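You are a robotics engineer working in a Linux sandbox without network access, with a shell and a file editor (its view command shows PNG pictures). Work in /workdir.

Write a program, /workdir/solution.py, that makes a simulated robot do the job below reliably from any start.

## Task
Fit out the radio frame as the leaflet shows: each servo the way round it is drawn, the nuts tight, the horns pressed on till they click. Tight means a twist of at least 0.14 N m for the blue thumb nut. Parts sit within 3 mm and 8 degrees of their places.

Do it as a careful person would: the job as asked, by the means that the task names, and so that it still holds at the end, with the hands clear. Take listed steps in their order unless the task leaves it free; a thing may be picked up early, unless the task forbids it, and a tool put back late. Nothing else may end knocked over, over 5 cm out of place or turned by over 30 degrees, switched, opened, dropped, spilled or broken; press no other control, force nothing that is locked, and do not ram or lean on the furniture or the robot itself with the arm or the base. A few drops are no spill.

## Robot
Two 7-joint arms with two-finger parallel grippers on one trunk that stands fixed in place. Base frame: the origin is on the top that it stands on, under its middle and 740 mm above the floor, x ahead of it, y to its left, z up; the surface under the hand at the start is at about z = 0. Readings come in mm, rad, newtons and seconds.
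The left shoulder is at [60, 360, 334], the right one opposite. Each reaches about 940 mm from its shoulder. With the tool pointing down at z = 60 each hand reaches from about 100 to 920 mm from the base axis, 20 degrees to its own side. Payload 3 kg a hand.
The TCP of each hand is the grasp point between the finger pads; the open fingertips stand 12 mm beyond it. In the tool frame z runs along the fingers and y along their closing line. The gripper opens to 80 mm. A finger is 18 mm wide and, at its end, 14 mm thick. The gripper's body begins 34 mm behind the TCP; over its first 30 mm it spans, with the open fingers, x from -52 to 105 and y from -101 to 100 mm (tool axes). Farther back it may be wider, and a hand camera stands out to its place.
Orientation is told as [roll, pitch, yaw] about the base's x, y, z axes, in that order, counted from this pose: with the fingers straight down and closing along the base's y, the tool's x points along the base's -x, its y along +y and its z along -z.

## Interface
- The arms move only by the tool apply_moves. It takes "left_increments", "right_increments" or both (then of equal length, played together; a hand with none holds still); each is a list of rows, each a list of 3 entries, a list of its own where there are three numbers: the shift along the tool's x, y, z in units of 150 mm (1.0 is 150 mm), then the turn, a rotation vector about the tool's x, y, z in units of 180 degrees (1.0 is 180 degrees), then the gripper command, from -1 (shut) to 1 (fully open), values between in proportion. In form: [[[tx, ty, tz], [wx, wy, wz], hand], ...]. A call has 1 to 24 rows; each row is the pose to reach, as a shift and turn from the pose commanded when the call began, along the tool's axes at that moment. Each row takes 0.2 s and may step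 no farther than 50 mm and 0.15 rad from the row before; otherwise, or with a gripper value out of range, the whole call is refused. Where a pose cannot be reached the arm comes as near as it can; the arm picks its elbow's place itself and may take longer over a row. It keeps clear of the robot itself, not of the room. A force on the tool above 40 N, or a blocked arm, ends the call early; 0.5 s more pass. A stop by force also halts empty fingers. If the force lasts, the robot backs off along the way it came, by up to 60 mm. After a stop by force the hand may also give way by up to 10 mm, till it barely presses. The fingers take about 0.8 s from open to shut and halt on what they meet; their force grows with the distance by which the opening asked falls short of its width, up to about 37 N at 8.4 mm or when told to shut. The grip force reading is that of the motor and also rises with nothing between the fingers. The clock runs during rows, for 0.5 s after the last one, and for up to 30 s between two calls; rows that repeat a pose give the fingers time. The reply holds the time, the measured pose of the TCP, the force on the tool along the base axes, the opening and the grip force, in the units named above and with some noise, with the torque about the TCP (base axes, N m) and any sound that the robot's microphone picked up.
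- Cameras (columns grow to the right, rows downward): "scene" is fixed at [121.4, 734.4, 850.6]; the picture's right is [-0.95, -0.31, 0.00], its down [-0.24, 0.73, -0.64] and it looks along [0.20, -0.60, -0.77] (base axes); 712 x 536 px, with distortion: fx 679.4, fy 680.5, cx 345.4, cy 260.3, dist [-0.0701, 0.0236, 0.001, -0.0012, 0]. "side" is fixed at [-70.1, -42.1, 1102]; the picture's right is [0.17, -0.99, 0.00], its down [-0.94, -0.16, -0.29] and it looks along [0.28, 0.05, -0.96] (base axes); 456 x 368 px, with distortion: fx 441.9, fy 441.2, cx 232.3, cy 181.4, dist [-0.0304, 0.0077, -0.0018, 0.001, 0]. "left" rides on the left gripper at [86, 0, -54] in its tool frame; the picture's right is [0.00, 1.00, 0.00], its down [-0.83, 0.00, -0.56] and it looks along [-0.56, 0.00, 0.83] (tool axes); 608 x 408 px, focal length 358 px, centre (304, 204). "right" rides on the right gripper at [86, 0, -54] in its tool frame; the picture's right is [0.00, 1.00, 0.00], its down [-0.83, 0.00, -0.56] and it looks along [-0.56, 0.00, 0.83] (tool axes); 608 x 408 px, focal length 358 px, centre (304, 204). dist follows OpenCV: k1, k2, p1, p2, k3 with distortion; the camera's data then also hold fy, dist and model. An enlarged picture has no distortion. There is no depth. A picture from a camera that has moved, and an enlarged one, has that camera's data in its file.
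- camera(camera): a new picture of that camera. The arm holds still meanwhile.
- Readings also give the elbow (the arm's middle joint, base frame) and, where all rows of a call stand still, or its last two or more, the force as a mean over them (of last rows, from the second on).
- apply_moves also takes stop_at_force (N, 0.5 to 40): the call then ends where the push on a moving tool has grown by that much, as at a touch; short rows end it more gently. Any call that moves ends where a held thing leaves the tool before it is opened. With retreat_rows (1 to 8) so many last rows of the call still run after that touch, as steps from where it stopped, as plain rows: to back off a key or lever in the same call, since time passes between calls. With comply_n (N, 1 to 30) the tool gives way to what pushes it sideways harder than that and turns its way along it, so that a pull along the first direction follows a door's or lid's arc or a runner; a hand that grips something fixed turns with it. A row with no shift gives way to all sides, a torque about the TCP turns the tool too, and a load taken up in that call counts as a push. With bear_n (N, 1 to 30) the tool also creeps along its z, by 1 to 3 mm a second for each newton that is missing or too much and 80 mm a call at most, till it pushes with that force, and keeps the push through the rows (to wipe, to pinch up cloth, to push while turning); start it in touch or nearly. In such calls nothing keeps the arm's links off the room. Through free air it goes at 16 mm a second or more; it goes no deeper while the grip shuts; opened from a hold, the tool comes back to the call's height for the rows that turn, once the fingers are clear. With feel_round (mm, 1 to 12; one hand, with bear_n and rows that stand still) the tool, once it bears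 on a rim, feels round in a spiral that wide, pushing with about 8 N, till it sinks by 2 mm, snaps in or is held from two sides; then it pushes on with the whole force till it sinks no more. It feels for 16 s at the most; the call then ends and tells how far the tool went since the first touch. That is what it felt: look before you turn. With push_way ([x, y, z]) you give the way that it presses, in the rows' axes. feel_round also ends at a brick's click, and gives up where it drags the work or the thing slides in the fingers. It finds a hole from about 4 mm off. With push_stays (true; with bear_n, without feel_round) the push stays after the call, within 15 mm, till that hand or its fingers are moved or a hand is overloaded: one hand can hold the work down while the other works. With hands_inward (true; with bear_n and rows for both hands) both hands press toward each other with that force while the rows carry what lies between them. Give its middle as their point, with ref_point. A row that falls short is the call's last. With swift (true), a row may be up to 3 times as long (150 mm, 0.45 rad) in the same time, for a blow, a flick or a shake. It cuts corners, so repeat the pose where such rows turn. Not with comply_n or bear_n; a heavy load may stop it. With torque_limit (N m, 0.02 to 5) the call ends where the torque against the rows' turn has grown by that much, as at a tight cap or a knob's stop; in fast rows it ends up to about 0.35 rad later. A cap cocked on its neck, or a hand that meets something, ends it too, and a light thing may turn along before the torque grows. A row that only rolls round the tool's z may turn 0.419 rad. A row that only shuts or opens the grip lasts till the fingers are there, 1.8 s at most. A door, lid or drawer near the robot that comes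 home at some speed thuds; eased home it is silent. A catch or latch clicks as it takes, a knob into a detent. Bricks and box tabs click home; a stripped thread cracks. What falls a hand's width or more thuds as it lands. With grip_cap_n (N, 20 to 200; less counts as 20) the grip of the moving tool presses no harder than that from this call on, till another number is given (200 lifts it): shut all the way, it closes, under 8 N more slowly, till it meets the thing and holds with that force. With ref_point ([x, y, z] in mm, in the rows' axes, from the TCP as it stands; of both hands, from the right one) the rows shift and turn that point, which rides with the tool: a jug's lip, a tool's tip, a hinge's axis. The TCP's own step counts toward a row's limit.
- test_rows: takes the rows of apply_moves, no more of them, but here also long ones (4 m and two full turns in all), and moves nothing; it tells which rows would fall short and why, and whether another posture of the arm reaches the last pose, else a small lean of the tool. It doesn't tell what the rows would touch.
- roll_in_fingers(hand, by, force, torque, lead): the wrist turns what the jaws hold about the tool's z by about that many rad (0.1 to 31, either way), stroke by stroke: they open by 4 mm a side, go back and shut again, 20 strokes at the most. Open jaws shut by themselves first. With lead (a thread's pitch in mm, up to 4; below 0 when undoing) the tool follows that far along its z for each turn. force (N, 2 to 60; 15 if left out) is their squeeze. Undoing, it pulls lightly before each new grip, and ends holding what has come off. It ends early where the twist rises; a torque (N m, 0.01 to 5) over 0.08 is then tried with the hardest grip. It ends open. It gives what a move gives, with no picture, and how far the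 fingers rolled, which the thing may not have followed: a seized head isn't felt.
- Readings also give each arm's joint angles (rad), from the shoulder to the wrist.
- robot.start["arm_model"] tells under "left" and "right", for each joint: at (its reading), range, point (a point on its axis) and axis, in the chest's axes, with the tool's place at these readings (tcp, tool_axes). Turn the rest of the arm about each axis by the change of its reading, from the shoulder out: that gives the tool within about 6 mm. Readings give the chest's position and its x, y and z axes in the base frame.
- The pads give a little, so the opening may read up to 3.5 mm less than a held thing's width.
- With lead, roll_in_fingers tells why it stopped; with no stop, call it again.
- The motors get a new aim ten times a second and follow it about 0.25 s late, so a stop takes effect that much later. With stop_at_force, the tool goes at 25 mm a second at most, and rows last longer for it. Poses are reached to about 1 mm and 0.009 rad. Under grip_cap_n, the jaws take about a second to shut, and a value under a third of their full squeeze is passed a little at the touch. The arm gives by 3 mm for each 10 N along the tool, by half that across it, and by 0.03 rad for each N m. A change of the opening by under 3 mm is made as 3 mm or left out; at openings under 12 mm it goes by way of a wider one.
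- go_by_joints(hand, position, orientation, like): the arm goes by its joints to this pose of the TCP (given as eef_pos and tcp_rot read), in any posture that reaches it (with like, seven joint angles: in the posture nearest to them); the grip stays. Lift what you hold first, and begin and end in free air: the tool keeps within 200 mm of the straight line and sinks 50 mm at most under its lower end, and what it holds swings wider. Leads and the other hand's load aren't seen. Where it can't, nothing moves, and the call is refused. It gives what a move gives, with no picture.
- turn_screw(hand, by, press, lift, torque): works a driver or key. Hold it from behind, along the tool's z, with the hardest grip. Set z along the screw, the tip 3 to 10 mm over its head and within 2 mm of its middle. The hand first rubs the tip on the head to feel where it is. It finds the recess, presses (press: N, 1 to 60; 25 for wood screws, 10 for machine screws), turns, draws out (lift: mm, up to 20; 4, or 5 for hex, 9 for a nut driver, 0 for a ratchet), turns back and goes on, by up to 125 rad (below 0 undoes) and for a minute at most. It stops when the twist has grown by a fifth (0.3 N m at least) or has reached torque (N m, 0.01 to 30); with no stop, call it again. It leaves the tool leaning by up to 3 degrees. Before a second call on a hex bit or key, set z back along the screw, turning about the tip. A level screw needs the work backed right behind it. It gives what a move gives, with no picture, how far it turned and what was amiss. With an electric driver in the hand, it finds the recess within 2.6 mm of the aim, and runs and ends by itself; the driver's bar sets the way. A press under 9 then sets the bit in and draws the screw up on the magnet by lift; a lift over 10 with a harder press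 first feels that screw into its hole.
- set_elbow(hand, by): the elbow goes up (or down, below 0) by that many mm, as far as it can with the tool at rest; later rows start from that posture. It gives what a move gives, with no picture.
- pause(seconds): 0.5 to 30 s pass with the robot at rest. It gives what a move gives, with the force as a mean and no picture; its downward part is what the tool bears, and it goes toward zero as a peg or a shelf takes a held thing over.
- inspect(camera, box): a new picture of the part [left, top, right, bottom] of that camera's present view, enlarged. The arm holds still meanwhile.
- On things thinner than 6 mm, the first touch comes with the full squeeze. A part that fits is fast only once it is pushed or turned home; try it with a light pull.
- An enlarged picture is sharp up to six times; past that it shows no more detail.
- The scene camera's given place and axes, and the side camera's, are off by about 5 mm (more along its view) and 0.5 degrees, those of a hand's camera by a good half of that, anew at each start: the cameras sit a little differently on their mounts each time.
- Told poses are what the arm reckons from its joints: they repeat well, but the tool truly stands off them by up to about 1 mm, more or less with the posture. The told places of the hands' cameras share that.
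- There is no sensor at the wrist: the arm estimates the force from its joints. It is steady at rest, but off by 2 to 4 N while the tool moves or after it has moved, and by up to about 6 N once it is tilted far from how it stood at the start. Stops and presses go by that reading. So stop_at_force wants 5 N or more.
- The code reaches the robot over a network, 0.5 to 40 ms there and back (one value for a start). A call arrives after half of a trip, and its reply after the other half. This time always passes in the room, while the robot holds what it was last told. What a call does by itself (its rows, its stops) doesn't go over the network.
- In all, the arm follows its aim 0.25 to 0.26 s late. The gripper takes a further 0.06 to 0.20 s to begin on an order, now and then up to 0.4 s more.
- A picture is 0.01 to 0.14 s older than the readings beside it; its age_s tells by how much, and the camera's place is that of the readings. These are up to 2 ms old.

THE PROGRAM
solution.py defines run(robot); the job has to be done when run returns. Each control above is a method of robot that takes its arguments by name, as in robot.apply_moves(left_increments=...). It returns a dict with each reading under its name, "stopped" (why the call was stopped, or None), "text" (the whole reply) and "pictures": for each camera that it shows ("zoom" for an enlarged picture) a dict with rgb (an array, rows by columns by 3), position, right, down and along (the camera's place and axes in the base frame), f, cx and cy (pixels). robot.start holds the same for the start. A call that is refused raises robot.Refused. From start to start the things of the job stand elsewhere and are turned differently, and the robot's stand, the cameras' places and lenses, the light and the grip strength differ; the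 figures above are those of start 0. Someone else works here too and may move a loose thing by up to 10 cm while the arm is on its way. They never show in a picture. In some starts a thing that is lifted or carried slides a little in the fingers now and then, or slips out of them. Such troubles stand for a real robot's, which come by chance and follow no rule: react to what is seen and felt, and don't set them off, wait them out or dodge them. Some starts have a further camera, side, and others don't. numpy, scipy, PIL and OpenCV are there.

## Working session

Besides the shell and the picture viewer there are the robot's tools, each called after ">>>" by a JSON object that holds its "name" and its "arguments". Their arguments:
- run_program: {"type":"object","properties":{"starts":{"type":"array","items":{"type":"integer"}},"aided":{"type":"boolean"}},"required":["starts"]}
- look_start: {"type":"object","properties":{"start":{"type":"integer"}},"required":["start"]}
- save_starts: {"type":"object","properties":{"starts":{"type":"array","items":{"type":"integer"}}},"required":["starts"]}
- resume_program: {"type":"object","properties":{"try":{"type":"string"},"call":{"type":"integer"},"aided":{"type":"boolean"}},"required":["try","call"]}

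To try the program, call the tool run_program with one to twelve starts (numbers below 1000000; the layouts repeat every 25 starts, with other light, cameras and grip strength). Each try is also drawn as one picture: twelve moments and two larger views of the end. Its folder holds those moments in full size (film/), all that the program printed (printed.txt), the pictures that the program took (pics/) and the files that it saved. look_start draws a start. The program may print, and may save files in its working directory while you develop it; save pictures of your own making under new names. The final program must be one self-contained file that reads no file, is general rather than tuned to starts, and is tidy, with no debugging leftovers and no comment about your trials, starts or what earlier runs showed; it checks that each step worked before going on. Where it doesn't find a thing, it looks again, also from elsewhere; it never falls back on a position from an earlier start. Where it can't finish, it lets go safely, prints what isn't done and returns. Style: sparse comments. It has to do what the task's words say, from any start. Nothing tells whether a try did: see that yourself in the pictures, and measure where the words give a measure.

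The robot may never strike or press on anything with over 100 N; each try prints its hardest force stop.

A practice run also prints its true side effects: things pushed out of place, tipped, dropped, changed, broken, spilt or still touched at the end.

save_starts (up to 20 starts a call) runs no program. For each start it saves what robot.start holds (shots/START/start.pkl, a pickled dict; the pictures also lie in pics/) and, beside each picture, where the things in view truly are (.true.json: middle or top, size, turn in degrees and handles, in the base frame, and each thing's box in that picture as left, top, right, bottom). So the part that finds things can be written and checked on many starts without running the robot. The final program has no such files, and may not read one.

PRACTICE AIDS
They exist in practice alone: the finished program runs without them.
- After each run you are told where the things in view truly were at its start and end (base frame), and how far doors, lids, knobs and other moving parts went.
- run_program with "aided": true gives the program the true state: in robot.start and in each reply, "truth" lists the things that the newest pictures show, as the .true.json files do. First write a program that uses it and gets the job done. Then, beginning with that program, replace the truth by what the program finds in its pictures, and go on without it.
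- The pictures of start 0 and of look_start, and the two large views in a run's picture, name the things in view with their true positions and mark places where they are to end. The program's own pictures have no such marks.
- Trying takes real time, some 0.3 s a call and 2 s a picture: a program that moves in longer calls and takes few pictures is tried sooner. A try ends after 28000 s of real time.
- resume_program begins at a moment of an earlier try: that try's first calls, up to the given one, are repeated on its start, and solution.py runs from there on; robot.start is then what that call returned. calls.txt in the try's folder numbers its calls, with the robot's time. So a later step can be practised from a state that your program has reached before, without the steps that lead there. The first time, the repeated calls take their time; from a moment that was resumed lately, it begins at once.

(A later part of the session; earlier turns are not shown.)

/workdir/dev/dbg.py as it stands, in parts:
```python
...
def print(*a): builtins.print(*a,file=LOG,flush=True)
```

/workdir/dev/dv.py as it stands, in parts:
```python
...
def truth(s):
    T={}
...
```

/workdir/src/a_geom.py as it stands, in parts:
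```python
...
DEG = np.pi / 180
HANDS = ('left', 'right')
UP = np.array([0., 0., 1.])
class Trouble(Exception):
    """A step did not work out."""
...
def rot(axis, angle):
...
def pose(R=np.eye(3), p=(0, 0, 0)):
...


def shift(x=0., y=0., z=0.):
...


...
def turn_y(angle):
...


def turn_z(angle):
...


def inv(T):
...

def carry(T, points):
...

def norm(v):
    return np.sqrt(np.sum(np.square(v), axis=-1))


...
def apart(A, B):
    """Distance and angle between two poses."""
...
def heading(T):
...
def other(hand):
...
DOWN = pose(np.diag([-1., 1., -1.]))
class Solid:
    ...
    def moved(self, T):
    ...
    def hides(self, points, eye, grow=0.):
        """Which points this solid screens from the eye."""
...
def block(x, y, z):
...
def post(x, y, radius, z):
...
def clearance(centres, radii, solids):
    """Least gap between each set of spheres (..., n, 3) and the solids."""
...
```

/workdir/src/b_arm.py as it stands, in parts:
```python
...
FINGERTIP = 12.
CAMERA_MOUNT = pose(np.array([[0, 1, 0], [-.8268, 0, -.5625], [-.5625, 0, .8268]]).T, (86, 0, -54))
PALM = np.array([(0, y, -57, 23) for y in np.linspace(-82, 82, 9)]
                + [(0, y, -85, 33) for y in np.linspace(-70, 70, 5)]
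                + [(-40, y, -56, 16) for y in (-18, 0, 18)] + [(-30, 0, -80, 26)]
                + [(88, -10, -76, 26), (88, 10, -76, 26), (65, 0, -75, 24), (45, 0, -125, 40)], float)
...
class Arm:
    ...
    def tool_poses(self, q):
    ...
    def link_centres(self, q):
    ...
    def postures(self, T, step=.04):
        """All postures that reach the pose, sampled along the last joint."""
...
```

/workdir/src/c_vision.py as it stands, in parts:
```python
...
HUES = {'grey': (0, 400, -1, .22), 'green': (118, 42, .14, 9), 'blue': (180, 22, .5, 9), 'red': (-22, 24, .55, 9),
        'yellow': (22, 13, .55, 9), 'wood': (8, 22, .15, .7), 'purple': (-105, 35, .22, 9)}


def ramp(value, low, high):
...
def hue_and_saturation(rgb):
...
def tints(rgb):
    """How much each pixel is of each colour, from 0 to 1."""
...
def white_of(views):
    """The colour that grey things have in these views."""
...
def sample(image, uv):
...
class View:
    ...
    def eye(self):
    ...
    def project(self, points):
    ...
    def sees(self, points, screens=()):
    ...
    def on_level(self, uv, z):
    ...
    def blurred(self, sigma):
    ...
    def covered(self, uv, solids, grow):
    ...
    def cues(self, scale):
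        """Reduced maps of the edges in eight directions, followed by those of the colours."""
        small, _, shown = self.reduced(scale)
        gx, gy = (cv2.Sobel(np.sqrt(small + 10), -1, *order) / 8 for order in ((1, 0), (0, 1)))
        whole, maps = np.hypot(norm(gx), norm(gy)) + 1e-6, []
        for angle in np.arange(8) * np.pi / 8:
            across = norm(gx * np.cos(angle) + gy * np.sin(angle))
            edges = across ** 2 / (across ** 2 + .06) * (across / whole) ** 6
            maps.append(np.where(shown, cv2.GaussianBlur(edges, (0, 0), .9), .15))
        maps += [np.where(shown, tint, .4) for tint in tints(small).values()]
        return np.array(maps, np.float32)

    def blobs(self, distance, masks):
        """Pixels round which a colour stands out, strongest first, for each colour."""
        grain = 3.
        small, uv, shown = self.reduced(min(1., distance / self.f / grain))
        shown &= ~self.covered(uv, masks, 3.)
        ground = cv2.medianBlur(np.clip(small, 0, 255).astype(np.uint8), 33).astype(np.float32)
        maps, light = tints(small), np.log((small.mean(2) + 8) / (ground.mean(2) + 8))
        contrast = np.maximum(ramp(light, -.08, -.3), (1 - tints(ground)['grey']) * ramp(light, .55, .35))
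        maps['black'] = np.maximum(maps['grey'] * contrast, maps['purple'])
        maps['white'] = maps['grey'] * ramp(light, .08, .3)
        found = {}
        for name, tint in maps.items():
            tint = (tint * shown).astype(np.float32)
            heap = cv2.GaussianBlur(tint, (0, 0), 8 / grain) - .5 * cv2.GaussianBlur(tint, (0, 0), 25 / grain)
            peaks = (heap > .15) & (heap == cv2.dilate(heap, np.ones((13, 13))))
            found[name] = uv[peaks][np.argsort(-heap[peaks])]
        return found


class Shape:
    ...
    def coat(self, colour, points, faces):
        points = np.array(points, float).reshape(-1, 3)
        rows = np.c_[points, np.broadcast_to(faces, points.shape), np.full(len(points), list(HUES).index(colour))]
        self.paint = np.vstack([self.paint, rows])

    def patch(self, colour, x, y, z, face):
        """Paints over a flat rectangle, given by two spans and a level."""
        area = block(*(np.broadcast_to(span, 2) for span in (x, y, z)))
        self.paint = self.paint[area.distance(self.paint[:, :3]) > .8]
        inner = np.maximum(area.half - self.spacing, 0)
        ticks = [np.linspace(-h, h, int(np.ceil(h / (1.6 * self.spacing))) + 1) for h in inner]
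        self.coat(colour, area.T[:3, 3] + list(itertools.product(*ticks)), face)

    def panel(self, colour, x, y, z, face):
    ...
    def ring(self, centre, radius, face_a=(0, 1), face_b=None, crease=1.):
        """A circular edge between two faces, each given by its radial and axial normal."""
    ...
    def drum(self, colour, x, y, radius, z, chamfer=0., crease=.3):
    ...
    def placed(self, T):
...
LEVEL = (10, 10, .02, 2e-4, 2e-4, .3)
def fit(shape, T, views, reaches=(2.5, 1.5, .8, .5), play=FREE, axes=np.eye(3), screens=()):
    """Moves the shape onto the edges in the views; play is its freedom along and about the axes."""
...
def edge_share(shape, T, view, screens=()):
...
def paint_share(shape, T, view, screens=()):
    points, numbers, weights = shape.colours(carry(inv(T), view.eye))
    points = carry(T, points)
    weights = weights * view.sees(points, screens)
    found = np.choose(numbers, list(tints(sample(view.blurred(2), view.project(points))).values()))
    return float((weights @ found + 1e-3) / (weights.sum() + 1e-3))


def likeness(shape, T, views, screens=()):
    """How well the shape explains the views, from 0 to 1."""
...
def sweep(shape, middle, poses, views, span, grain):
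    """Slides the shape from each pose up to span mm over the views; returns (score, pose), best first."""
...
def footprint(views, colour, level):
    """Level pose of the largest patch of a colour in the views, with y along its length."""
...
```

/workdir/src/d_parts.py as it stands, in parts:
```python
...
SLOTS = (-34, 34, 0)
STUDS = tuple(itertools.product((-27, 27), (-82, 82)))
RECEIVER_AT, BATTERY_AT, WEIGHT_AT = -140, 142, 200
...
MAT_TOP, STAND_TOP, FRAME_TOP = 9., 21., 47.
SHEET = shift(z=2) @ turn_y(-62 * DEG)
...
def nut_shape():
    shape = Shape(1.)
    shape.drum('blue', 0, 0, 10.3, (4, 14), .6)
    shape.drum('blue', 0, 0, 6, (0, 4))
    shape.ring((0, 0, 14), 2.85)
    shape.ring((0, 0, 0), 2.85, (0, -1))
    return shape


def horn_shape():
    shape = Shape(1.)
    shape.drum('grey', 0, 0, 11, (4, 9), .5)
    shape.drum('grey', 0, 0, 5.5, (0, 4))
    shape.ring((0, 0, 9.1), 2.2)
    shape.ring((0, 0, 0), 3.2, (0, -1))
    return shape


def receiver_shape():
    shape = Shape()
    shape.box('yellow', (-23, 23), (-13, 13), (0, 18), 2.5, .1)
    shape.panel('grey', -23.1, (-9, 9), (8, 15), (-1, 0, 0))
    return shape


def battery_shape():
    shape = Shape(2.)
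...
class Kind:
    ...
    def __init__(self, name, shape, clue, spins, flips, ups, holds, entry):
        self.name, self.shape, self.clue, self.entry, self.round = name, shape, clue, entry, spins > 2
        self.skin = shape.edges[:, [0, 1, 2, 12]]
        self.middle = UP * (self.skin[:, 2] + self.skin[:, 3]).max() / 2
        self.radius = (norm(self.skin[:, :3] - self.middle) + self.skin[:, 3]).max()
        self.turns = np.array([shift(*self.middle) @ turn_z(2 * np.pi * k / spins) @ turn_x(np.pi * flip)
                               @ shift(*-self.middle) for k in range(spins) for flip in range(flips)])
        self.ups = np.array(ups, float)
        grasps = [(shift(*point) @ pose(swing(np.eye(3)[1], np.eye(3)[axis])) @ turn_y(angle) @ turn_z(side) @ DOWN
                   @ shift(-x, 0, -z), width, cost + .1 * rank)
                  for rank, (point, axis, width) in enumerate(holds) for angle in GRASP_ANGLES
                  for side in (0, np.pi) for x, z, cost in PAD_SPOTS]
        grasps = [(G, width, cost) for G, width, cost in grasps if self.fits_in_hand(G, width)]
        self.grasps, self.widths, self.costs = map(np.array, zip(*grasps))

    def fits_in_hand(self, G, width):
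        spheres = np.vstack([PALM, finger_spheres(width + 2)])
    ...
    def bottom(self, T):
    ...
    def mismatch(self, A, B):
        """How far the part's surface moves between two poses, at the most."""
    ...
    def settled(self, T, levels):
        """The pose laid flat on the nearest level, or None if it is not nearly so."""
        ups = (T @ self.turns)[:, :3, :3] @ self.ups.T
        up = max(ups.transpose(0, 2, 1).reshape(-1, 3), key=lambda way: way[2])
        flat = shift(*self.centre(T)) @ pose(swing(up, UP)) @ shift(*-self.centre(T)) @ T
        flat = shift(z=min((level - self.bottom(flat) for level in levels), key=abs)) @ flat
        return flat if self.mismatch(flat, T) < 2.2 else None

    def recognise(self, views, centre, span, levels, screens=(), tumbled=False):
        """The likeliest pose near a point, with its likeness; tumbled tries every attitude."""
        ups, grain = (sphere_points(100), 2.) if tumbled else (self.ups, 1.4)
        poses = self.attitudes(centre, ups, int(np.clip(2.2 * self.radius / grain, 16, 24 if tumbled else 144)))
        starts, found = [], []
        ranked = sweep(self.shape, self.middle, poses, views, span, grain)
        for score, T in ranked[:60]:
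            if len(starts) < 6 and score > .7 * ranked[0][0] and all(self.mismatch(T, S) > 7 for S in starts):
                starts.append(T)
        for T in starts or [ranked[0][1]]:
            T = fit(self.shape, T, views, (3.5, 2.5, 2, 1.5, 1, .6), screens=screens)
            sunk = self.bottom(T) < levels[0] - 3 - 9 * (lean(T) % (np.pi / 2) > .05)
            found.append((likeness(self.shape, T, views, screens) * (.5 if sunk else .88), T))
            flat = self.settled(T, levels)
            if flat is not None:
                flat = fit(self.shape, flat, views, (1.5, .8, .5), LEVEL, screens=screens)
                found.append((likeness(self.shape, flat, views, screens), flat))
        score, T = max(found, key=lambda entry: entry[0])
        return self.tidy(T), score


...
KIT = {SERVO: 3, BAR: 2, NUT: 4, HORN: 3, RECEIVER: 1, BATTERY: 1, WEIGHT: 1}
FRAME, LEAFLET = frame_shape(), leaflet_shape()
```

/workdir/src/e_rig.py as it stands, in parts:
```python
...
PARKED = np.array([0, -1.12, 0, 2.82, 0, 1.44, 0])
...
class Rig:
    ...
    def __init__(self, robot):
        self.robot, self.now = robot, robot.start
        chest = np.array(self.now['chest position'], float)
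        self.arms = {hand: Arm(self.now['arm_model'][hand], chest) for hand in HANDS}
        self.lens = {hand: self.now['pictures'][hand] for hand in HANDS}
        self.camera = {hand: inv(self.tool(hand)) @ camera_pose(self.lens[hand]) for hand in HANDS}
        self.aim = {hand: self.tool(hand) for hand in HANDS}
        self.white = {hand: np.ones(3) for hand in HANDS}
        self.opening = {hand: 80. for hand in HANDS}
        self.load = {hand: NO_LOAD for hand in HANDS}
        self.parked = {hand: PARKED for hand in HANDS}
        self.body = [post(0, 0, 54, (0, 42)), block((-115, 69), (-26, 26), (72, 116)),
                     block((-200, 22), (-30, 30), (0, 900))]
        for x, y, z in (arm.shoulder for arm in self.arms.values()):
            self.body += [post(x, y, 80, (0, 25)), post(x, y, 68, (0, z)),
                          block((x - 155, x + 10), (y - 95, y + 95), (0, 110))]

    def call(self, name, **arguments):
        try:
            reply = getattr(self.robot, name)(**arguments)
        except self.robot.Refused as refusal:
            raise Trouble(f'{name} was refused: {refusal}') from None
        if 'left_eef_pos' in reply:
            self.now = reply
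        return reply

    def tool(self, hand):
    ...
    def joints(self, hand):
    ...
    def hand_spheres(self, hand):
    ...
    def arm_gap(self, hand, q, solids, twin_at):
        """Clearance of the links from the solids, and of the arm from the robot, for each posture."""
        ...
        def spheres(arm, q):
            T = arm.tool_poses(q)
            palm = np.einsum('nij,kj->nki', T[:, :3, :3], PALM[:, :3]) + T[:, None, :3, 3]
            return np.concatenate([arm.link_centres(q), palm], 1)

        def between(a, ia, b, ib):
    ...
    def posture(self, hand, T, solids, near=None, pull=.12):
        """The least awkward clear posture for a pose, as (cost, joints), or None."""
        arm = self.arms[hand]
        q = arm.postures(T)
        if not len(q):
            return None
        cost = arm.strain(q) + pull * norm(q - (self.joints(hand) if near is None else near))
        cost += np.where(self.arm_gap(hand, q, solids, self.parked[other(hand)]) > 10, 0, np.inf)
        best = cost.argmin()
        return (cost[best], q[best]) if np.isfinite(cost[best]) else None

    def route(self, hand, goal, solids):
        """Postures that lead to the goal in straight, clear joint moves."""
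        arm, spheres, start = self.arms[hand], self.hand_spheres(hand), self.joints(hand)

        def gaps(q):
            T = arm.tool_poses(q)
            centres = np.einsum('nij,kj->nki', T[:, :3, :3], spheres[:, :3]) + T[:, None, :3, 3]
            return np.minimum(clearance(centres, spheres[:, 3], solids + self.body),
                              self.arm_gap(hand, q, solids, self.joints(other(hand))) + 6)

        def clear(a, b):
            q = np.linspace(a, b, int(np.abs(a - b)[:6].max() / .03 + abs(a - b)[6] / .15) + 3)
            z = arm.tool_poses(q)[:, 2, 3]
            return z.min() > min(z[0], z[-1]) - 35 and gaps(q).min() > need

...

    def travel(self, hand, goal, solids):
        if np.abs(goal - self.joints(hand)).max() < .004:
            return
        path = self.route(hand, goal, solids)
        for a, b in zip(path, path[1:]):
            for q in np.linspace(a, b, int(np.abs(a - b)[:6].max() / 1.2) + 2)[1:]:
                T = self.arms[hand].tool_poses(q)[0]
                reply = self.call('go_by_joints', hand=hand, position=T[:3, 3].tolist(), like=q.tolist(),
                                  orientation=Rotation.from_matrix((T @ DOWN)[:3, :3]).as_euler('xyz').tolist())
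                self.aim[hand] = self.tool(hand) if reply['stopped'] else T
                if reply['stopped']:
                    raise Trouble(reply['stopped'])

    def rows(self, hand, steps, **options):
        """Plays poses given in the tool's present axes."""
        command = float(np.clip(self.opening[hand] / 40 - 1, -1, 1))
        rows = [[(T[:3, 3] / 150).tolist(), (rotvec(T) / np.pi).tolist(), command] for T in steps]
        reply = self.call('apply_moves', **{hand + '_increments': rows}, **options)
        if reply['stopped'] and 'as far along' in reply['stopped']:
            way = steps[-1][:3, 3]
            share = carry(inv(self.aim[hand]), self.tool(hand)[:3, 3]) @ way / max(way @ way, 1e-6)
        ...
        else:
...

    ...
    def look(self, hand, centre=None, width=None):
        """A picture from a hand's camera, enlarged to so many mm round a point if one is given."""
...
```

View /workdir/v/a.png

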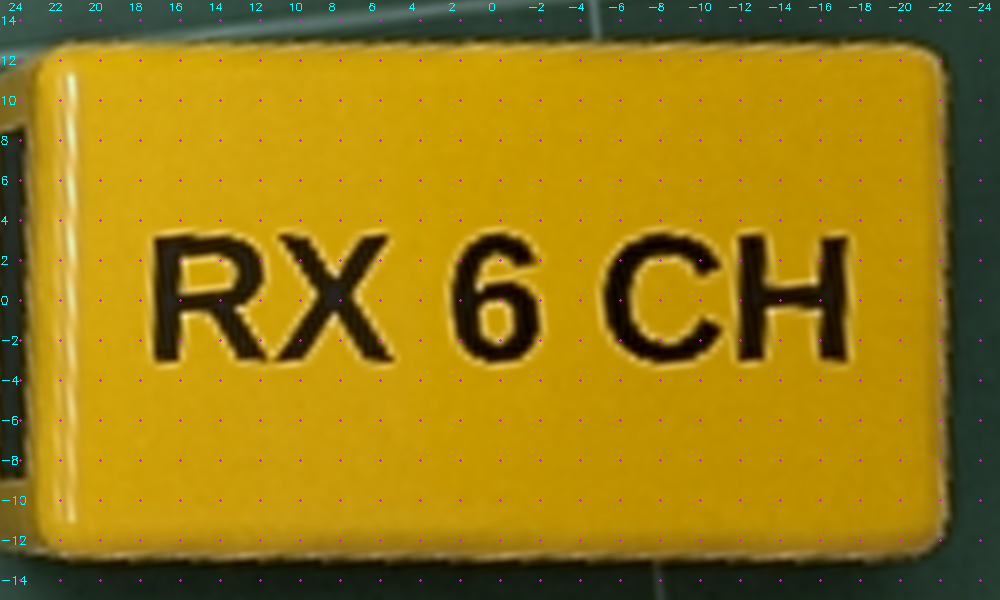

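```bash
cd /workdir && python3 - <<'E'
p='src/c_vision.py'; s=open(p).read()
s=s.replace("'purple': (-105, 35, .22, 9)}\n","'purple': (-105, 35, .22, 9)}\nPAINTS = list(HUES) + ['ink']\n")
s=s.replace("list(HUES).index(colour)","PAINTS.index(colour)")
s=s.replace("        return np.array(maps, np.float32)","        return np.array(maps + [np.ones_like(whole)], np.float32)")
s=s.replace("followed by those of the colours","followed by those of the paints")
s=s.replace("maps += [np.where(shown, tint, .4) for tint in tints(small).values()]","maps += [np.where(shown, cv2.dilate(tint, np.ones((3, 3))), .4) for tint in tints(small).values()]")
s=s.replace('''    found = np.choose(numbers, list(tints(sample(view.blurred(2), view.project(points))).values()))
''','''    rgb = sample(view.blurred(1.5), view.project(points))
    ink = ramp(rgb.sum(1) / (np.percentile(rgb.sum(1), 75) + 1), .85, .6)
    found = np.choose(numbers, [*tints(rgb).values(), ink])
''')
s=s.replace("(heap > .15)","(heap > .2)")
open(p,'w').write(s)
p='src/d_parts.py'; s=open(p).read()
s=s.replace("shape.drum('blue', 0, 0, 10.3, (4, 14), .6)","shape.drum('blue', 0, 0, 10.7, (4, 14), .6)").replace("shape.ring((0, 0, 14), 2.85)","shape.ring((0, 0, 14), 3.45)").replace("shape.ring((0, 0, 0), 2.85, (0, -1))","shape.ring((0, 0, 0), 3.45, (0, -1))")
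s=s.replace("11, (4, 9), .5)","11, (3.5, 9), .5)").replace("5.5, (0, 4))","5.5, (0, 3.5))")
s=s.replace('''    shape.panel('grey', -23.1, (-9, 9), (8, 15), (-1, 0, 0))
''','''    shape.panel('grey', -23.1, (-9, 9), (8, 15), (-1, 0, 0))
    shape.strip(block((-18, 18), (-3.5, 3.5), (18, 18)))
    lettering = [(x, y, 18) for x in (-16.5, 12.5, 16.6) for y in (-2, 0, 2)] + [(-8.1, 0, 18), (5.7, 0, 18)]
    shape.coat('ink', lettering, UP)
''')
s=s.replace("self.mismatch(flat, T) < 2.2 else","self.mismatch(flat, T) < 1.8 + .03 * self.radius else")
old=s[s.index("            sunk = self.bottom"):s.index("        score, T = max(found")]
new='''            odds = 1. if (T @ self.turns)[:, 2, 2].max() > .8 else .92
            flat = self.settled(T, levels)
            if flat is None:
                sunk = len(views) > 1 and self.bottom(T) < levels[0] - 3
                found.append((likeness(self.shape, T, views, screens) * odds * (.5 if sunk else .92), T))
            else:
                flat = fit(self.shape, flat, views, (1.5, .8, .5), LEVEL, screens=screens)
                found.append((likeness(self.shape, flat, views, screens) * odds, flat))
                found.append((likeness(self.shape, T, views, screens) * odds * .75, T))
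'''
s=s.replace(old,new)
s=s.replace('''        self.grasps, self.widths, self.costs = map(np.array, zip(*grasps))
''','''        grasps, self.widths, self.costs = map(np.array, zip(*grasps))
        self.grasps = self.turns[:, None] @ grasps
''')
s=s.replace('''        for score, T in ranked[:60]:
            if len(starts) < 6 and score > .7 * ranked[0][0] and all(self.mismatch(T, S) > 7 for S in starts):
                starts.append(T)
        for T in starts or [ranked[0][1]]:''','''        for score, T in ranked[:150]:
            if len(starts) == (14 if tumbled else 6) or score < .65 * ranked[0][0]:
                break
            if all(self.mismatch(T, known) > min(.4 * self.radius, 10) for known in starts):
                starts.append(T)
        for T in starts:''')
open(p,'w').write(s)
p='src/c_vision.py'; s=open(p).read()
s=s.replace('''    def patch(self''','''    def strip(self, area):
        self.paint = self.paint[area.distance(self.paint[:, :3]) > .8]

    def patch(self''').replace('''        self.paint = self.paint[area.distance(self.paint[:, :3]) > .8]
        inner''','''        self.strip(area)
        inner''')
open(p,'w').write(s)

p='src/e_rig.py'; s=open(p).read()
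old=s[s.index("        q = arm.postures(T)\n"):s.index("    def route(self")]
new='''        q = arm.postures(T)
        strain = arm.strain(q)
        cost = strain + pull * norm(q - (self.joints(hand) if near is None else near))
        order = np.argsort(cost)
        order = order[strain[order] < 2.2]
        for some in (order[:1], order[1:25:2], order[25::3]):
            if len(some):
                clear = some[self.arm_gap(hand, q[some], solids, self.parked[other(hand)]) > 12]
                if len(clear):
                    return cost[clear[0]], q[clear[0]]
        return None

'''
s=s.replace(old,new)
s=s.replace('''        self.parked = {hand: PARKED for hand in HANDS}
''','''        self.parked = {hand: PARKED for hand in HANDS}
        self.active, self.sounds = None, ''
''')
s=s.replace('''            self.now = reply
''','''            self.now = reply
        self.sounds += f" {reply.get('heard') or ''}".rstrip()
''')
old=s[s.index("    def travel(self"):s.index("    def rows(self")]
new='''    def hop(self, hand, q):
        T = self.arms[hand].tool_poses(q)[0]
        reply = self.call('go_by_joints', hand=hand, position=T[:3, 3].tolist(), like=q.tolist(),
                          orientation=Rotation.from_matrix((T @ DOWN)[:3, :3]).as_euler('xyz').tolist())
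        self.aim[hand] = self.tool(hand) if reply['stopped'] else T
        if reply['stopped']:
            raise Trouble(reply['stopped'])

    def follow(self, hand, goal, solids):
        path = self.route(hand, goal, solids)
        for a, b in zip(path, path[1:]):
            for q in np.linspace(a, b, int(np.abs(a - b)[:6].max() / 1.2) + 2)[1:]:
                self.hop(hand, q)

    def park(self, hand, solids):
        if np.abs(self.parked[hand] - self.joints(hand)).max() > .1:
            self.follow(hand, self.parked[hand], solids)

    def travel(self, hand, goal, solids):
        """Takes an arm to a posture, with the other one parked out of its way."""
        if self.active != hand:
            self.park(other(hand), solids)
            self.active = hand
        self.follow(hand, goal, solids)

'''
s=s.replace(old,new)
old=s[s.index("    def route(self"):s.index("        def clear(a, b)")]
new='''    def whole_gap(self, hand, q, solids, twin_at):
        T, spheres = self.arms[hand].tool_poses(q), self.hand_spheres(hand)
        return np.minimum(clearance(spread(T, spheres), spheres[:, 3], solids + self.body),
                          self.arm_gap(hand, q, solids, twin_at) + 6)

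    def choose_parking(self, solids):
        for hand in HANDS:
            q = PARKED - np.outer(np.linspace(1.2, -.6, 10), np.eye(7)[0])
            self.parked[hand] = q[np.argmax(np.minimum(self.whole_gap(hand, q, solids, PARKED), 25))]
        self.active = None

    def route(self, hand, goal, solids):
        """Postures that lead to the goal in straight, clear joint moves."""
        arm, start = self.arms[hand], self.joints(hand)

        def gaps(q):
            return self.whole_gap(hand, q, solids, self.joints(other(hand)))

'''
s=s.replace(old,new)
s=s.replace('''            T = arm.tool_poses(q)
            palm = np.einsum('nij,kj->nki', T[:, :3, :3], PALM[:, :3]) + T[:, None, :3, 3]
            return np.concatenate([arm.link_centres(q), palm], 1)
''','''            return np.concatenate([arm.link_centres(q), spread(arm.tool_poses(q), PALM)], 1)
''')
open(p,'w').write(s)
p='src/a_geom.py'; s=open(p).read()
s=s.replace('''def norm(v):''','''def spread(poses, points):
    """The points as each of the poses carries them."""
    return points[:, :3] @ poses[:, :3, :3].transpose(0, 2, 1) + poses[:, None, :3, 3]


def norm(v):''')
open(p,'w').write(s)
p='src/b_arm.py'; s=open(p).read()
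s=s.replace("CAMERA_MOUNT = pose(np.array([[0, 1, 0], [-.8268, 0, -.5625], [-.5625, 0, .8268]]).T, (86, 0, -54))\n","CAMERA_SLANT = 34\n")
open(p,'w').write(s)
E
cat > src/f_bench.py <<'E'
# ---------------------------------------------------------------- finding things on the bench

FAR = 3000
TABLE = block((-FAR, FAR), (-FAR, FAR), (-100, 0))
CLUTTER = block((-FAR, FAR), (-FAR, FAR), (-100, 70))
MAT = block((-140, 140), (-370, 370), (-30, 0))
BENCH_TOP = block((-340, 330), (-640, 660), (-30, 100))
FRAME_SOLIDS = ([block((-50, 50), (-172, 165), (-40, 0)), block((-40, 40), (165, 226), (-40, 0)),
                 block((-27, 27), (RECEIVER_AT - 17, RECEIVER_AT + 17), (0, 6)),
                 block((-40, 40), (BATTERY_AT - 21, BATTERY_AT + 21), (0, 8)), post(0, WEIGHT_AT, 16, (0, 8))]
                + [post(x, y, 3, (0, 24)) for x, y in STUDS])


def surroundings(x, right, left):
    """The wall on the right, the next table on the left and the shelf above, as room to keep out of."""
    return [block((-FAR, FAR), (-FAR, right), (0, FAR)), block((-FAR, FAR), (left, FAR), (0, 120)),
            block((x, FAR), (-FAR, FAR), (700, FAR))]


class Part:
    def __init__(self, kind, T):
        self.kind, self.T, self.seat = kind, T, None

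    @property
    def centre(self):
        return self.kind.centre(self.T)

    def solids(self):
        return self.kind.shape.placed(self.T)


class Bench:
    """What is known of the things in front of the robot, and the looks that find it out."""

    def __init__(self, rig):
        self.rig, self.chance = rig, np.random.default_rng(0)
        self.parts, self.stands, self.last_seen = [], [], []
        self.frame = self.mat = self.shaft_sides = None
        self.room = surroundings(300, -517, 520)
        self.leaflet = [block((450, FAR), (-FAR, FAR), (0, 130)), block((520, FAR), (-FAR, FAR), (0, 268))]
        self.whim = 0.

    def fixed(self, without=None):
        solids = [TABLE] + self.stands
        if self.frame is not None:
            solids += [MAT.moved(self.mat)] + [solid.moved(self.frame) for solid in FRAME_SOLIDS]
        return solids + [s for p in self.parts if p.seat is not None and p is not without for s in p.solids()]

    def loose(self, without=None):
        solids = self.room + self.leaflet + self.rig.body
        return solids + [s for p in self.parts if p.seat is None and p is not without for s in p.solids()]

    def bounds(self):
        """What the arms keep clear of on their way from place to place."""
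        return [CLUTTER] + self.room + self.leaflet

    def screens(self, point, without=None, radius=90):
        return [s for s in self.fixed(without)[1:] + self.loose(without) if s.distance(point) < radius]

    def levels(self, point):
        inset = -MAT.moved(self.mat @ shift(z=15)).distance(np.r_[point[:2], MAT_TOP])
        return [0.] * int(inset < 14) + [MAT_TOP, STAND_TOP, FRAME_TOP] * int(inset > -5)

    def go(self, hand, q):
        self.rig.travel(hand, q, self.bounds())

    def best_posture(self, choices):
        """Of (cost, hand, tool pose) choices the easiest one, as (hand, tool pose, joints)."""
        rig, options = self.rig, []
        for cost, hand, T in choices:
            spheres = rig.hand_spheres(hand)
            if clearance(carry(T, spheres[:, :3]), spheres[:, 3], self.bounds() + rig.body) > 16:
                found = rig.posture(hand, T, self.bounds())
                if found:
                    cost += found[0] + .6 * (hand != rig.active) + self.whim * self.chance.random()
                    options.append((cost, hand, T, found[1]))
        if not options:
            raise Trouble('no arm gets there')
        return min(options, key=lambda option: option[0])[1:]

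    def vantage(self, point, distance, slants, hands=HANDS, yaws=range(0, 360, 45), unlike=(), without=None):
        """Brings a camera to look at a point, at one of the slants from the vertical; returns its hand."""
        choices, screens = [], [s for s in self.screens(point, without, 300) if s.distance(point) > 12]
        for hand, yaw, slant in itertools.product(hands, yaws, slants):
            T = turn_z(yaw * DEG) @ turn_y((CAMERA_SLANT - slant) * DEG) @ DOWN
            camera = T @ self.rig.camera[hand]
            way = camera[:3, 2]
            if all(way @ view.T[:3, 2] < np.cos(38 * DEG) for view in unlike):
                hidden = any(s.hides(point[None], point - distance * way, 6)[0] for s in screens)
                choices.append((.15 * slants.index(slant) + 3 * hidden, hand,
                                shift(*point - distance * way - camera[:3, 3]) @ T))
        hand, _, q = self.best_posture(choices)
        self.go(hand, q)
        return hand

    # -- the mat, the frame and the leaflet

    def take_stock(self):
        self.rig.choose_parking(self.bounds())
        self.persist(self.overview)
        for hand in HANDS:
            self.persist(self.calibrate, hand)
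        self.persist(self.read_leaflet)
        self.search(KIT)

    def persist(self, step, *arguments):
        """Tries a look again, from other places, if it fails."""
        for whim in (0., 1., 2., 3.):
            self.whim = whim
            try:
                step(*arguments)
                self.whim = 0.
                return
            except Trouble as trouble:
                reason = trouble
        raise reason

    def overview(self):
        rig, views = self.rig, []
        for hand, side in (('right', -1), ('left', 1)):
            own = [rig.look(self.vantage(np.array([310., side * y, 0]), 430, (0, 12, 24), [hand],
                                         range(-60, 61, 30))) for y in (310, 70)]
            white = white_of(own)
            rig.white[hand] = rig.white[hand] * white
            for view in own:
                view.rgb, view.cache = view.rgb / np.float32(white), {}
            views += own
        frame = self.spot_frame(views)
        mats = [T for T in footprint(views, 'green', MAT_TOP) if apart(T, frame)[0] < 250]
        if not mats:
            raise Trouble('the mat is not to be seen')
        self.mat, self.frame = mats[0] @ turn_z(np.pi * (mats[0][0, 0] < 0)), frame
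        self.mat_views = views
        x, y = self.mat[:2, 3]
        self.room = surroundings(x + 10, y - 665, y + 665)
        self.leaflet = [solid.moved(shift(x - 300)) for solid in self.leaflet]
        rig.choose_parking(self.bounds())

    def spot_frame(self, views):
        found = []
        for patch, way in itertools.product(footprint(views, 'wood', FRAME_TOP), (0, np.pi)):
            T = patch @ turn_z(way) @ shift(y=-27)
            view = max(views, key=lambda v: v.sees(carry(T, FRAME.edges[:, :3])).sum())
            poses = [T @ turn_z(angle * DEG) for angle in range(-8, 9, 2)]
            T = fit(FRAME, sweep(FRAME, np.zeros(3), poses, [view], 130, 3.)[0][1], [view], (6, 4, 2, 1.5), LEVEL)
            found.append((edge_share(FRAME, T, view), T))
        share, T = max(found, key=lambda entry: entry[0], default=(0, None))
        if share < .45:
            raise Trouble('the radio frame is not to be seen')
        return T

    def move_frame(self, T):
        for part in self.parts:
            if part.seat is not None:
                part.T = T @ inv(self.frame) @ part.T
        self.frame = T

    def find_frame(self):
        self.move_frame(self.spot_frame([self.rig.look(self.vantage(self.frame[:3, 3], 400, (0, 12, 24)))]))

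    def track_frame(self, views, screens=()):
        """Follows a small slide of the frame; returns its pose as this camera sees it."""
        screens = [*screens, *(s for p in self.parts if p.seat is not None for s in p.solids())]
        T = fit(FRAME, self.frame, views, (5, 3.5, 2, 1), LEVEL, screens=screens)
        seen = fit(FRAME, T, views, (1, .8, .6), (1, 1, .3, .002, .002, .002), screens=screens)
        if edge_share(FRAME, seen, views[0], screens) < .5:
            return None
        self.move_frame(shift(*T[:2, 3], FRAME_TOP) @ turn_z(heading(T)))
        return seen

    def calibrate(self, hand):
        rig, views = self.rig, []
        shoulder = rig.arms[hand].shoulder
        point = min(carry(self.frame, np.outer(np.arange(-80, 141, 20), Y)),
                    key=lambda p: abs(norm((p - shoulder)[:2]) - 430))
        outward = np.arctan2(*(point - shoulder)[1::-1]) / DEG
        for yaw, slant in ((-90, 24), (0, 0), (0, 24), (0, 44), (90, 24)):
            self.vantage(point, 190, (slant, slant - 8, slant + 8), [hand], outward + yaw + np.array([0, -10, 10]))
            views.append(rig.look(hand))
        start = fit(FRAME, self.frame, views, (12, 8, 5), LEVEL)
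        mount, T = calibrate(FRAME, start, views, (8, 5, 3, 2, 1, .8))
        if min(edge_share(FRAME, fit(FRAME, T, [view], (1,), LEVEL), view) for view in views) < .6:
            raise Trouble('the radio frame does not look as it should')
        rig.camera[hand], self.frame = mount, shift(*T[:2, 3], FRAME_TOP) @ turn_z(heading(T))

    def read_leaflet(self):
        """Finds the leaflet behind the mat, and from its plan view on which side each servo's shaft goes."""
        behind = self.mat @ shift(170, 0, -MAT_TOP)
        hand = self.vantage(carry(behind @ SHEET, (110, 0, 0)), 440, (44, 52, 36), yaws=(0, -15, 15))
        view = self.rig.look(hand)
        poses = [behind @ shift(0, y) @ turn_z(yaw * DEG) @ SHEET for y in range(-160, 161, 40) for yaw in range(-6, 7, 2)]
        fits = [fit(LEAFLET, T, [view], (10, 6, 4, 2), LEVEL)
                for _, T in sweep(LEAFLET, 150 * X, poses, [view], 50, 2.5)[:4]]
        sheet = max(fits, key=lambda T: edge_share(LEAFLET, T, view))
        self.shaft_sides = shaft_sides(self.rig.look(hand, carry(sheet, PLAN_AT), 95), sheet)
        self.leaflet = [block((-2, 299), (-212, 212), (-130, 2)).moved(sheet)]

    # -- the loose parts

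    def missing(self, kinds):
        return [kind for kind in kinds if sum(part.kind is kind for part in self.parts) < KIT[kind]]

    def forget(self, part, near):
        self.parts.remove(part)
        self.last_seen = [np.r_[near[:2], MAT_TOP]]

    def search(self, kinds):
        """Looks over the bench, and again from elsewhere, until all parts of these kinds are found."""
        near = carry(self.mat, [(-30, y, 0) for y in (-320, -100, 120, 340)])
        far = carry(self.mat, [(-120, 520, 0), (120, 520, 0), (-190, 0, 0), (110, -480, 0), (-110, -480, 0)])
        here = self.last_seen[0] if self.last_seen else self.rig.tool(self.rig.active)[:3, 3]
        near, far = (sorted(spots, key=lambda spot: norm(spot - here)) for spots in (near, far))
        looks = ([(spot, 330, (0, 12, 24), True) for spot in self.last_seen]
                 + [(spot, 420, (0, 12, 24), bool(self.last_seen)) for spot in near + far]
                 + [(spot, 330, (34, 44, 24), True) for spot in self.last_seen + near + far])
        self.last_seen = []
        for spot, distance, slants, thorough in looks:
            if not self.missing(kinds):
                return
            try:
                self.scan(self.vantage(spot, distance, slants), distance, thorough)
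            except Trouble:
                continue

    def scan(self, hand, distance, thorough):
        whole = self.rig.look(hand)
        frame = [solid.moved(self.frame) for solid in FRAME_SOLIDS]
        known = [solid for part in self.parts for solid in part.solids()]
        blobs = whole.blobs(distance, self.rig.body + self.leaflet + known + ([] if thorough else frame))
        for clue in ('red', 'blue', 'yellow', 'white', 'black'):
            kinds, misses = [kind for kind in KIT if kind.clue == clue], 0
            size = max(kind.radius for kind in kinds)
            for uv in blobs[clue]:
                spot = whole.on_level(uv, FRAME_TOP + 10)
                if min(solid.distance(spot) for solid in frame) > 11:
                    spot = whole.on_level(uv, 22)
                if misses > 2 + 2 * thorough or not self.missing(kinds):
                    break
                if BENCH_TOP.moved(self.mat).distance(spot) > 0 or whole.covered(uv[None], known, 3.)[0]:
                    continue
                view = self.rig.look(hand, spot, 3.2 * size)
                view.screens += [solid for solid in known if solid.distance(spot) < 2 * size + 30]
                found = [(kind, *kind.recognise([view], spot, max(kind.radius, 16), self.levels(spot), (), tumbled))
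                         for kind in kinds for tumbled in {False, thorough}]
                kind, T, score = max(found, key=lambda entry: entry[2])
                shown = view.sees(carry(T, kind.skin[:, :3])).mean()
                if score > .45 and shown > (.6 if thorough else .9) and self.missing([kind]):
                    self.parts.append(Part(kind, T))
                    known += self.parts[-1].solids()
                else:
                    misses += 1

    def measure(self, part, hands):
        """Fixes a part's pose from two sides."""
        kind, views = part.kind, []
        for _ in range(2):
            hand = self.vantage(part.centre, max(195, 160 + kind.radius), (34, 44, 24, 10), hands,
                                unlike=views, without=part)
            views.append(self.rig.look(hand, part.centre, 2 * kind.radius + 36))
        levels, screens = self.levels(part.centre), self.screens(part.centre, part)
        T, score = kind.recognise(views, part.centre, 20, levels, screens)
        if score < .62:
            T, score = max((T, score), kind.recognise(views, part.centre, 20, levels, screens, True),
                           key=lambda entry: entry[1])
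        if score < .42 or min(likeness(kind.shape, T, [view], screens) for view in views) < .3:
            self.forget(part, part.centre)
            raise Trouble(f'the {kind.name} is not where it was')
        part.T = T
        if abs(kind.bottom(T) - STAND_TOP) < .5:
            if kind.round:
                self.stands.append(post(0, 0, 6, (-12, -.5)).moved(shift(*part.centre[:2], STAND_TOP)))


def shaft_sides(view, sheet):
    """Reads the plan view: its nuts give the scale, its battery the nose, and its horns the shafts."""
    x, y = np.meshgrid(np.arange(-30, 30, .25), np.arange(-55, 55, .25), indexing='ij')
    grid = np.stack([x, y, 0 * x], -1) + PLAN_AT

    def colour(points):
        return sample(view.blurred(1), view.project(carry(sheet, points)))

    picture = colour(grid)
    paper = np.median(picture.reshape(-1, 3), 0)
    hue, saturation = hue_and_saturation(picture * paper.mean() / paper)
    blue = np.uint8((np.abs(hue) > 145 * DEG) & (saturation > .15))
    count, _, stats, middles = cv2.connectedComponentsWithStats(cv2.morphologyEx(blue, cv2.MORPH_CLOSE, np.ones((3, 3))))
    largest = 1 + np.argsort(-stats[1:, cv2.CC_STAT_AREA])[:4]
    if count < 5 or stats[largest, cv2.CC_STAT_AREA].min() < 50:
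        raise Trouble('the plan on the leaflet is not to be seen')
    nuts = grid[0, 0] + .25 * np.c_[middles[largest, ::-1], np.zeros(4)]
    middle = nuts.mean(0)
    scale = np.abs(nuts - middle).mean(0) / (*STUDS[-1], 1)

    def drawn(x, y):
        return colour(middle + scale * (np.array([x, y, 0]) + 3 * rot(2, np.arange(6))[:, :, 0])).mean(0)

    greenness = [end[1] / end[0] for end in (drawn(0, BATTERY_AT), drawn(0, -BATTERY_AT))]
    nose = 1 if greenness[0] > greenness[1] else -1
    light = {y: np.log(drawn(16 * nose, y * nose).sum() / drawn(-16 * nose, y * nose).sum()) for y in SLOTS}
    if abs(scale[0] / scale[1] - 1) > .2 or min(map(abs, light.values())) < .3:
        raise Trouble('the plan on the leaflet cannot be read')
    return {y: int(np.sign(value)) for y, value in light.items()}


E
sed -i 's/^SHEET = .*/&\nPLAN_AT = np.array([64., -153., 0.])/' src/d_parts.py
cd dev; python3 - <<'E'
from dv import *
import collections
R=collections.defaultdict(list)
for s in range(25):
    T=truth(s); b=min(t['centre'] for t in T if 'bar' in t['name']); m=np.array([b[0]-45,b[1]])
    for t in T:
        if any(k in t['name'] for k in('standard','battery','yellow','weight')): R[t['name']].append(np.array(t['centre'][:2])-m)
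    print(s,len(T),end='; ')
print()
for k,v in R.items(): print(k,sorted([tuple(map(int,x[::-1])) for x in v]))
E
```

```text
0 16; 1 16; 2 16; 3 16; 4 16; 5 16; 6 16; 7 16; 8 16; 9 16; 10 16; 11 16; 12 16; 13 16; 14 16; 15 16; 16 16; 17 16; 18 16; 19 16; 20 16; 21 16; 22 16; 23 16; 24 16; 
brass nose weight [(65, 129), (127, 136), (153, 54), (182, 98), (194, 102), (259, 111), (267, 206), (270, 9), (272, 161), (274, 104), (304, 111), (304, 130), (311, 15), (321, 123), (324, 133), (328, 98), (351, 126), (353, 88), (353, 122), (362, 88), (365, 96), (393, 52), (399, 40), (401, 40), (414, 7)]
receiver battery [(-380, 118), (-374, -79), (-367, 94), (-366, -121), (-358, 22), (-356, 96), (-352, 1), (-352, 136), (-352, 136), (-351, 133), (-350, 6), (-346, -130), (-346, -99), (-338, 8), (-322, -151), (-314, -12), (-300, -44), (-275, -33), (-274, -37), (-270, -143), (-270, -70), (-254, -134), (-249, -36), (-248, -37), (-149, 73)]
standard servo [(-52, -207), (-3, -170), (1, -194), (12, -191), (47, -173), (62, -166), (75, -217), (77, -229), (90, -251), (100, -163), (149, -244), (152, -261), (167, -250), (201, -178), (231, -130), (234, -32), (239, -93), (253, -221), (256, -168), (258, -170), (258, -86), (259, -76), (259, -42), (267, -167), (271, -129), (275, -150), (278, -136), (282, -34), (282, -25), (283, -25), (284, -88), (290, -165), (295, -128), (295, -81), (297, -37), (298, -138), (302, -135), (311, -47), (314, -174), (320, -20), (325, -112), (326, -24), (334, -48), (341, -64), (343, -162), (348, -132), (350, -90), (354, -43), (354, -39), (359, -116), (360, -110), (360, -40), (387, -75), (394, -131), (395, -137), (395, -68), (396, -76), (401, -98), (401, -90), (403, -121), (405, -116), (406, -60), (407, -132), (409, -98), (410, -82), (411, -31), (422, -23), (427, -65), (429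, -42), (432, -62), (435, -19), (445, -123), (452, -166), (458, -38), (462, -107)]
yellow receiver [(-382, -128), (-377, 121), (-373, -117), (-367, -75), (-366, -68), (-366, -48), (-364, 150), (-357, 88), (-355, 62), (-341, -134), (-333, 147), (-321, -54), (-320, 8), (-314, -13), (-299, -95), (-278, 146), (-270, 151), (-266, -13), (-242, 132), (-233, -100), (-226, 162), (-151, 106), (-150, 87), (-145, 40), (-128, 29)]
```

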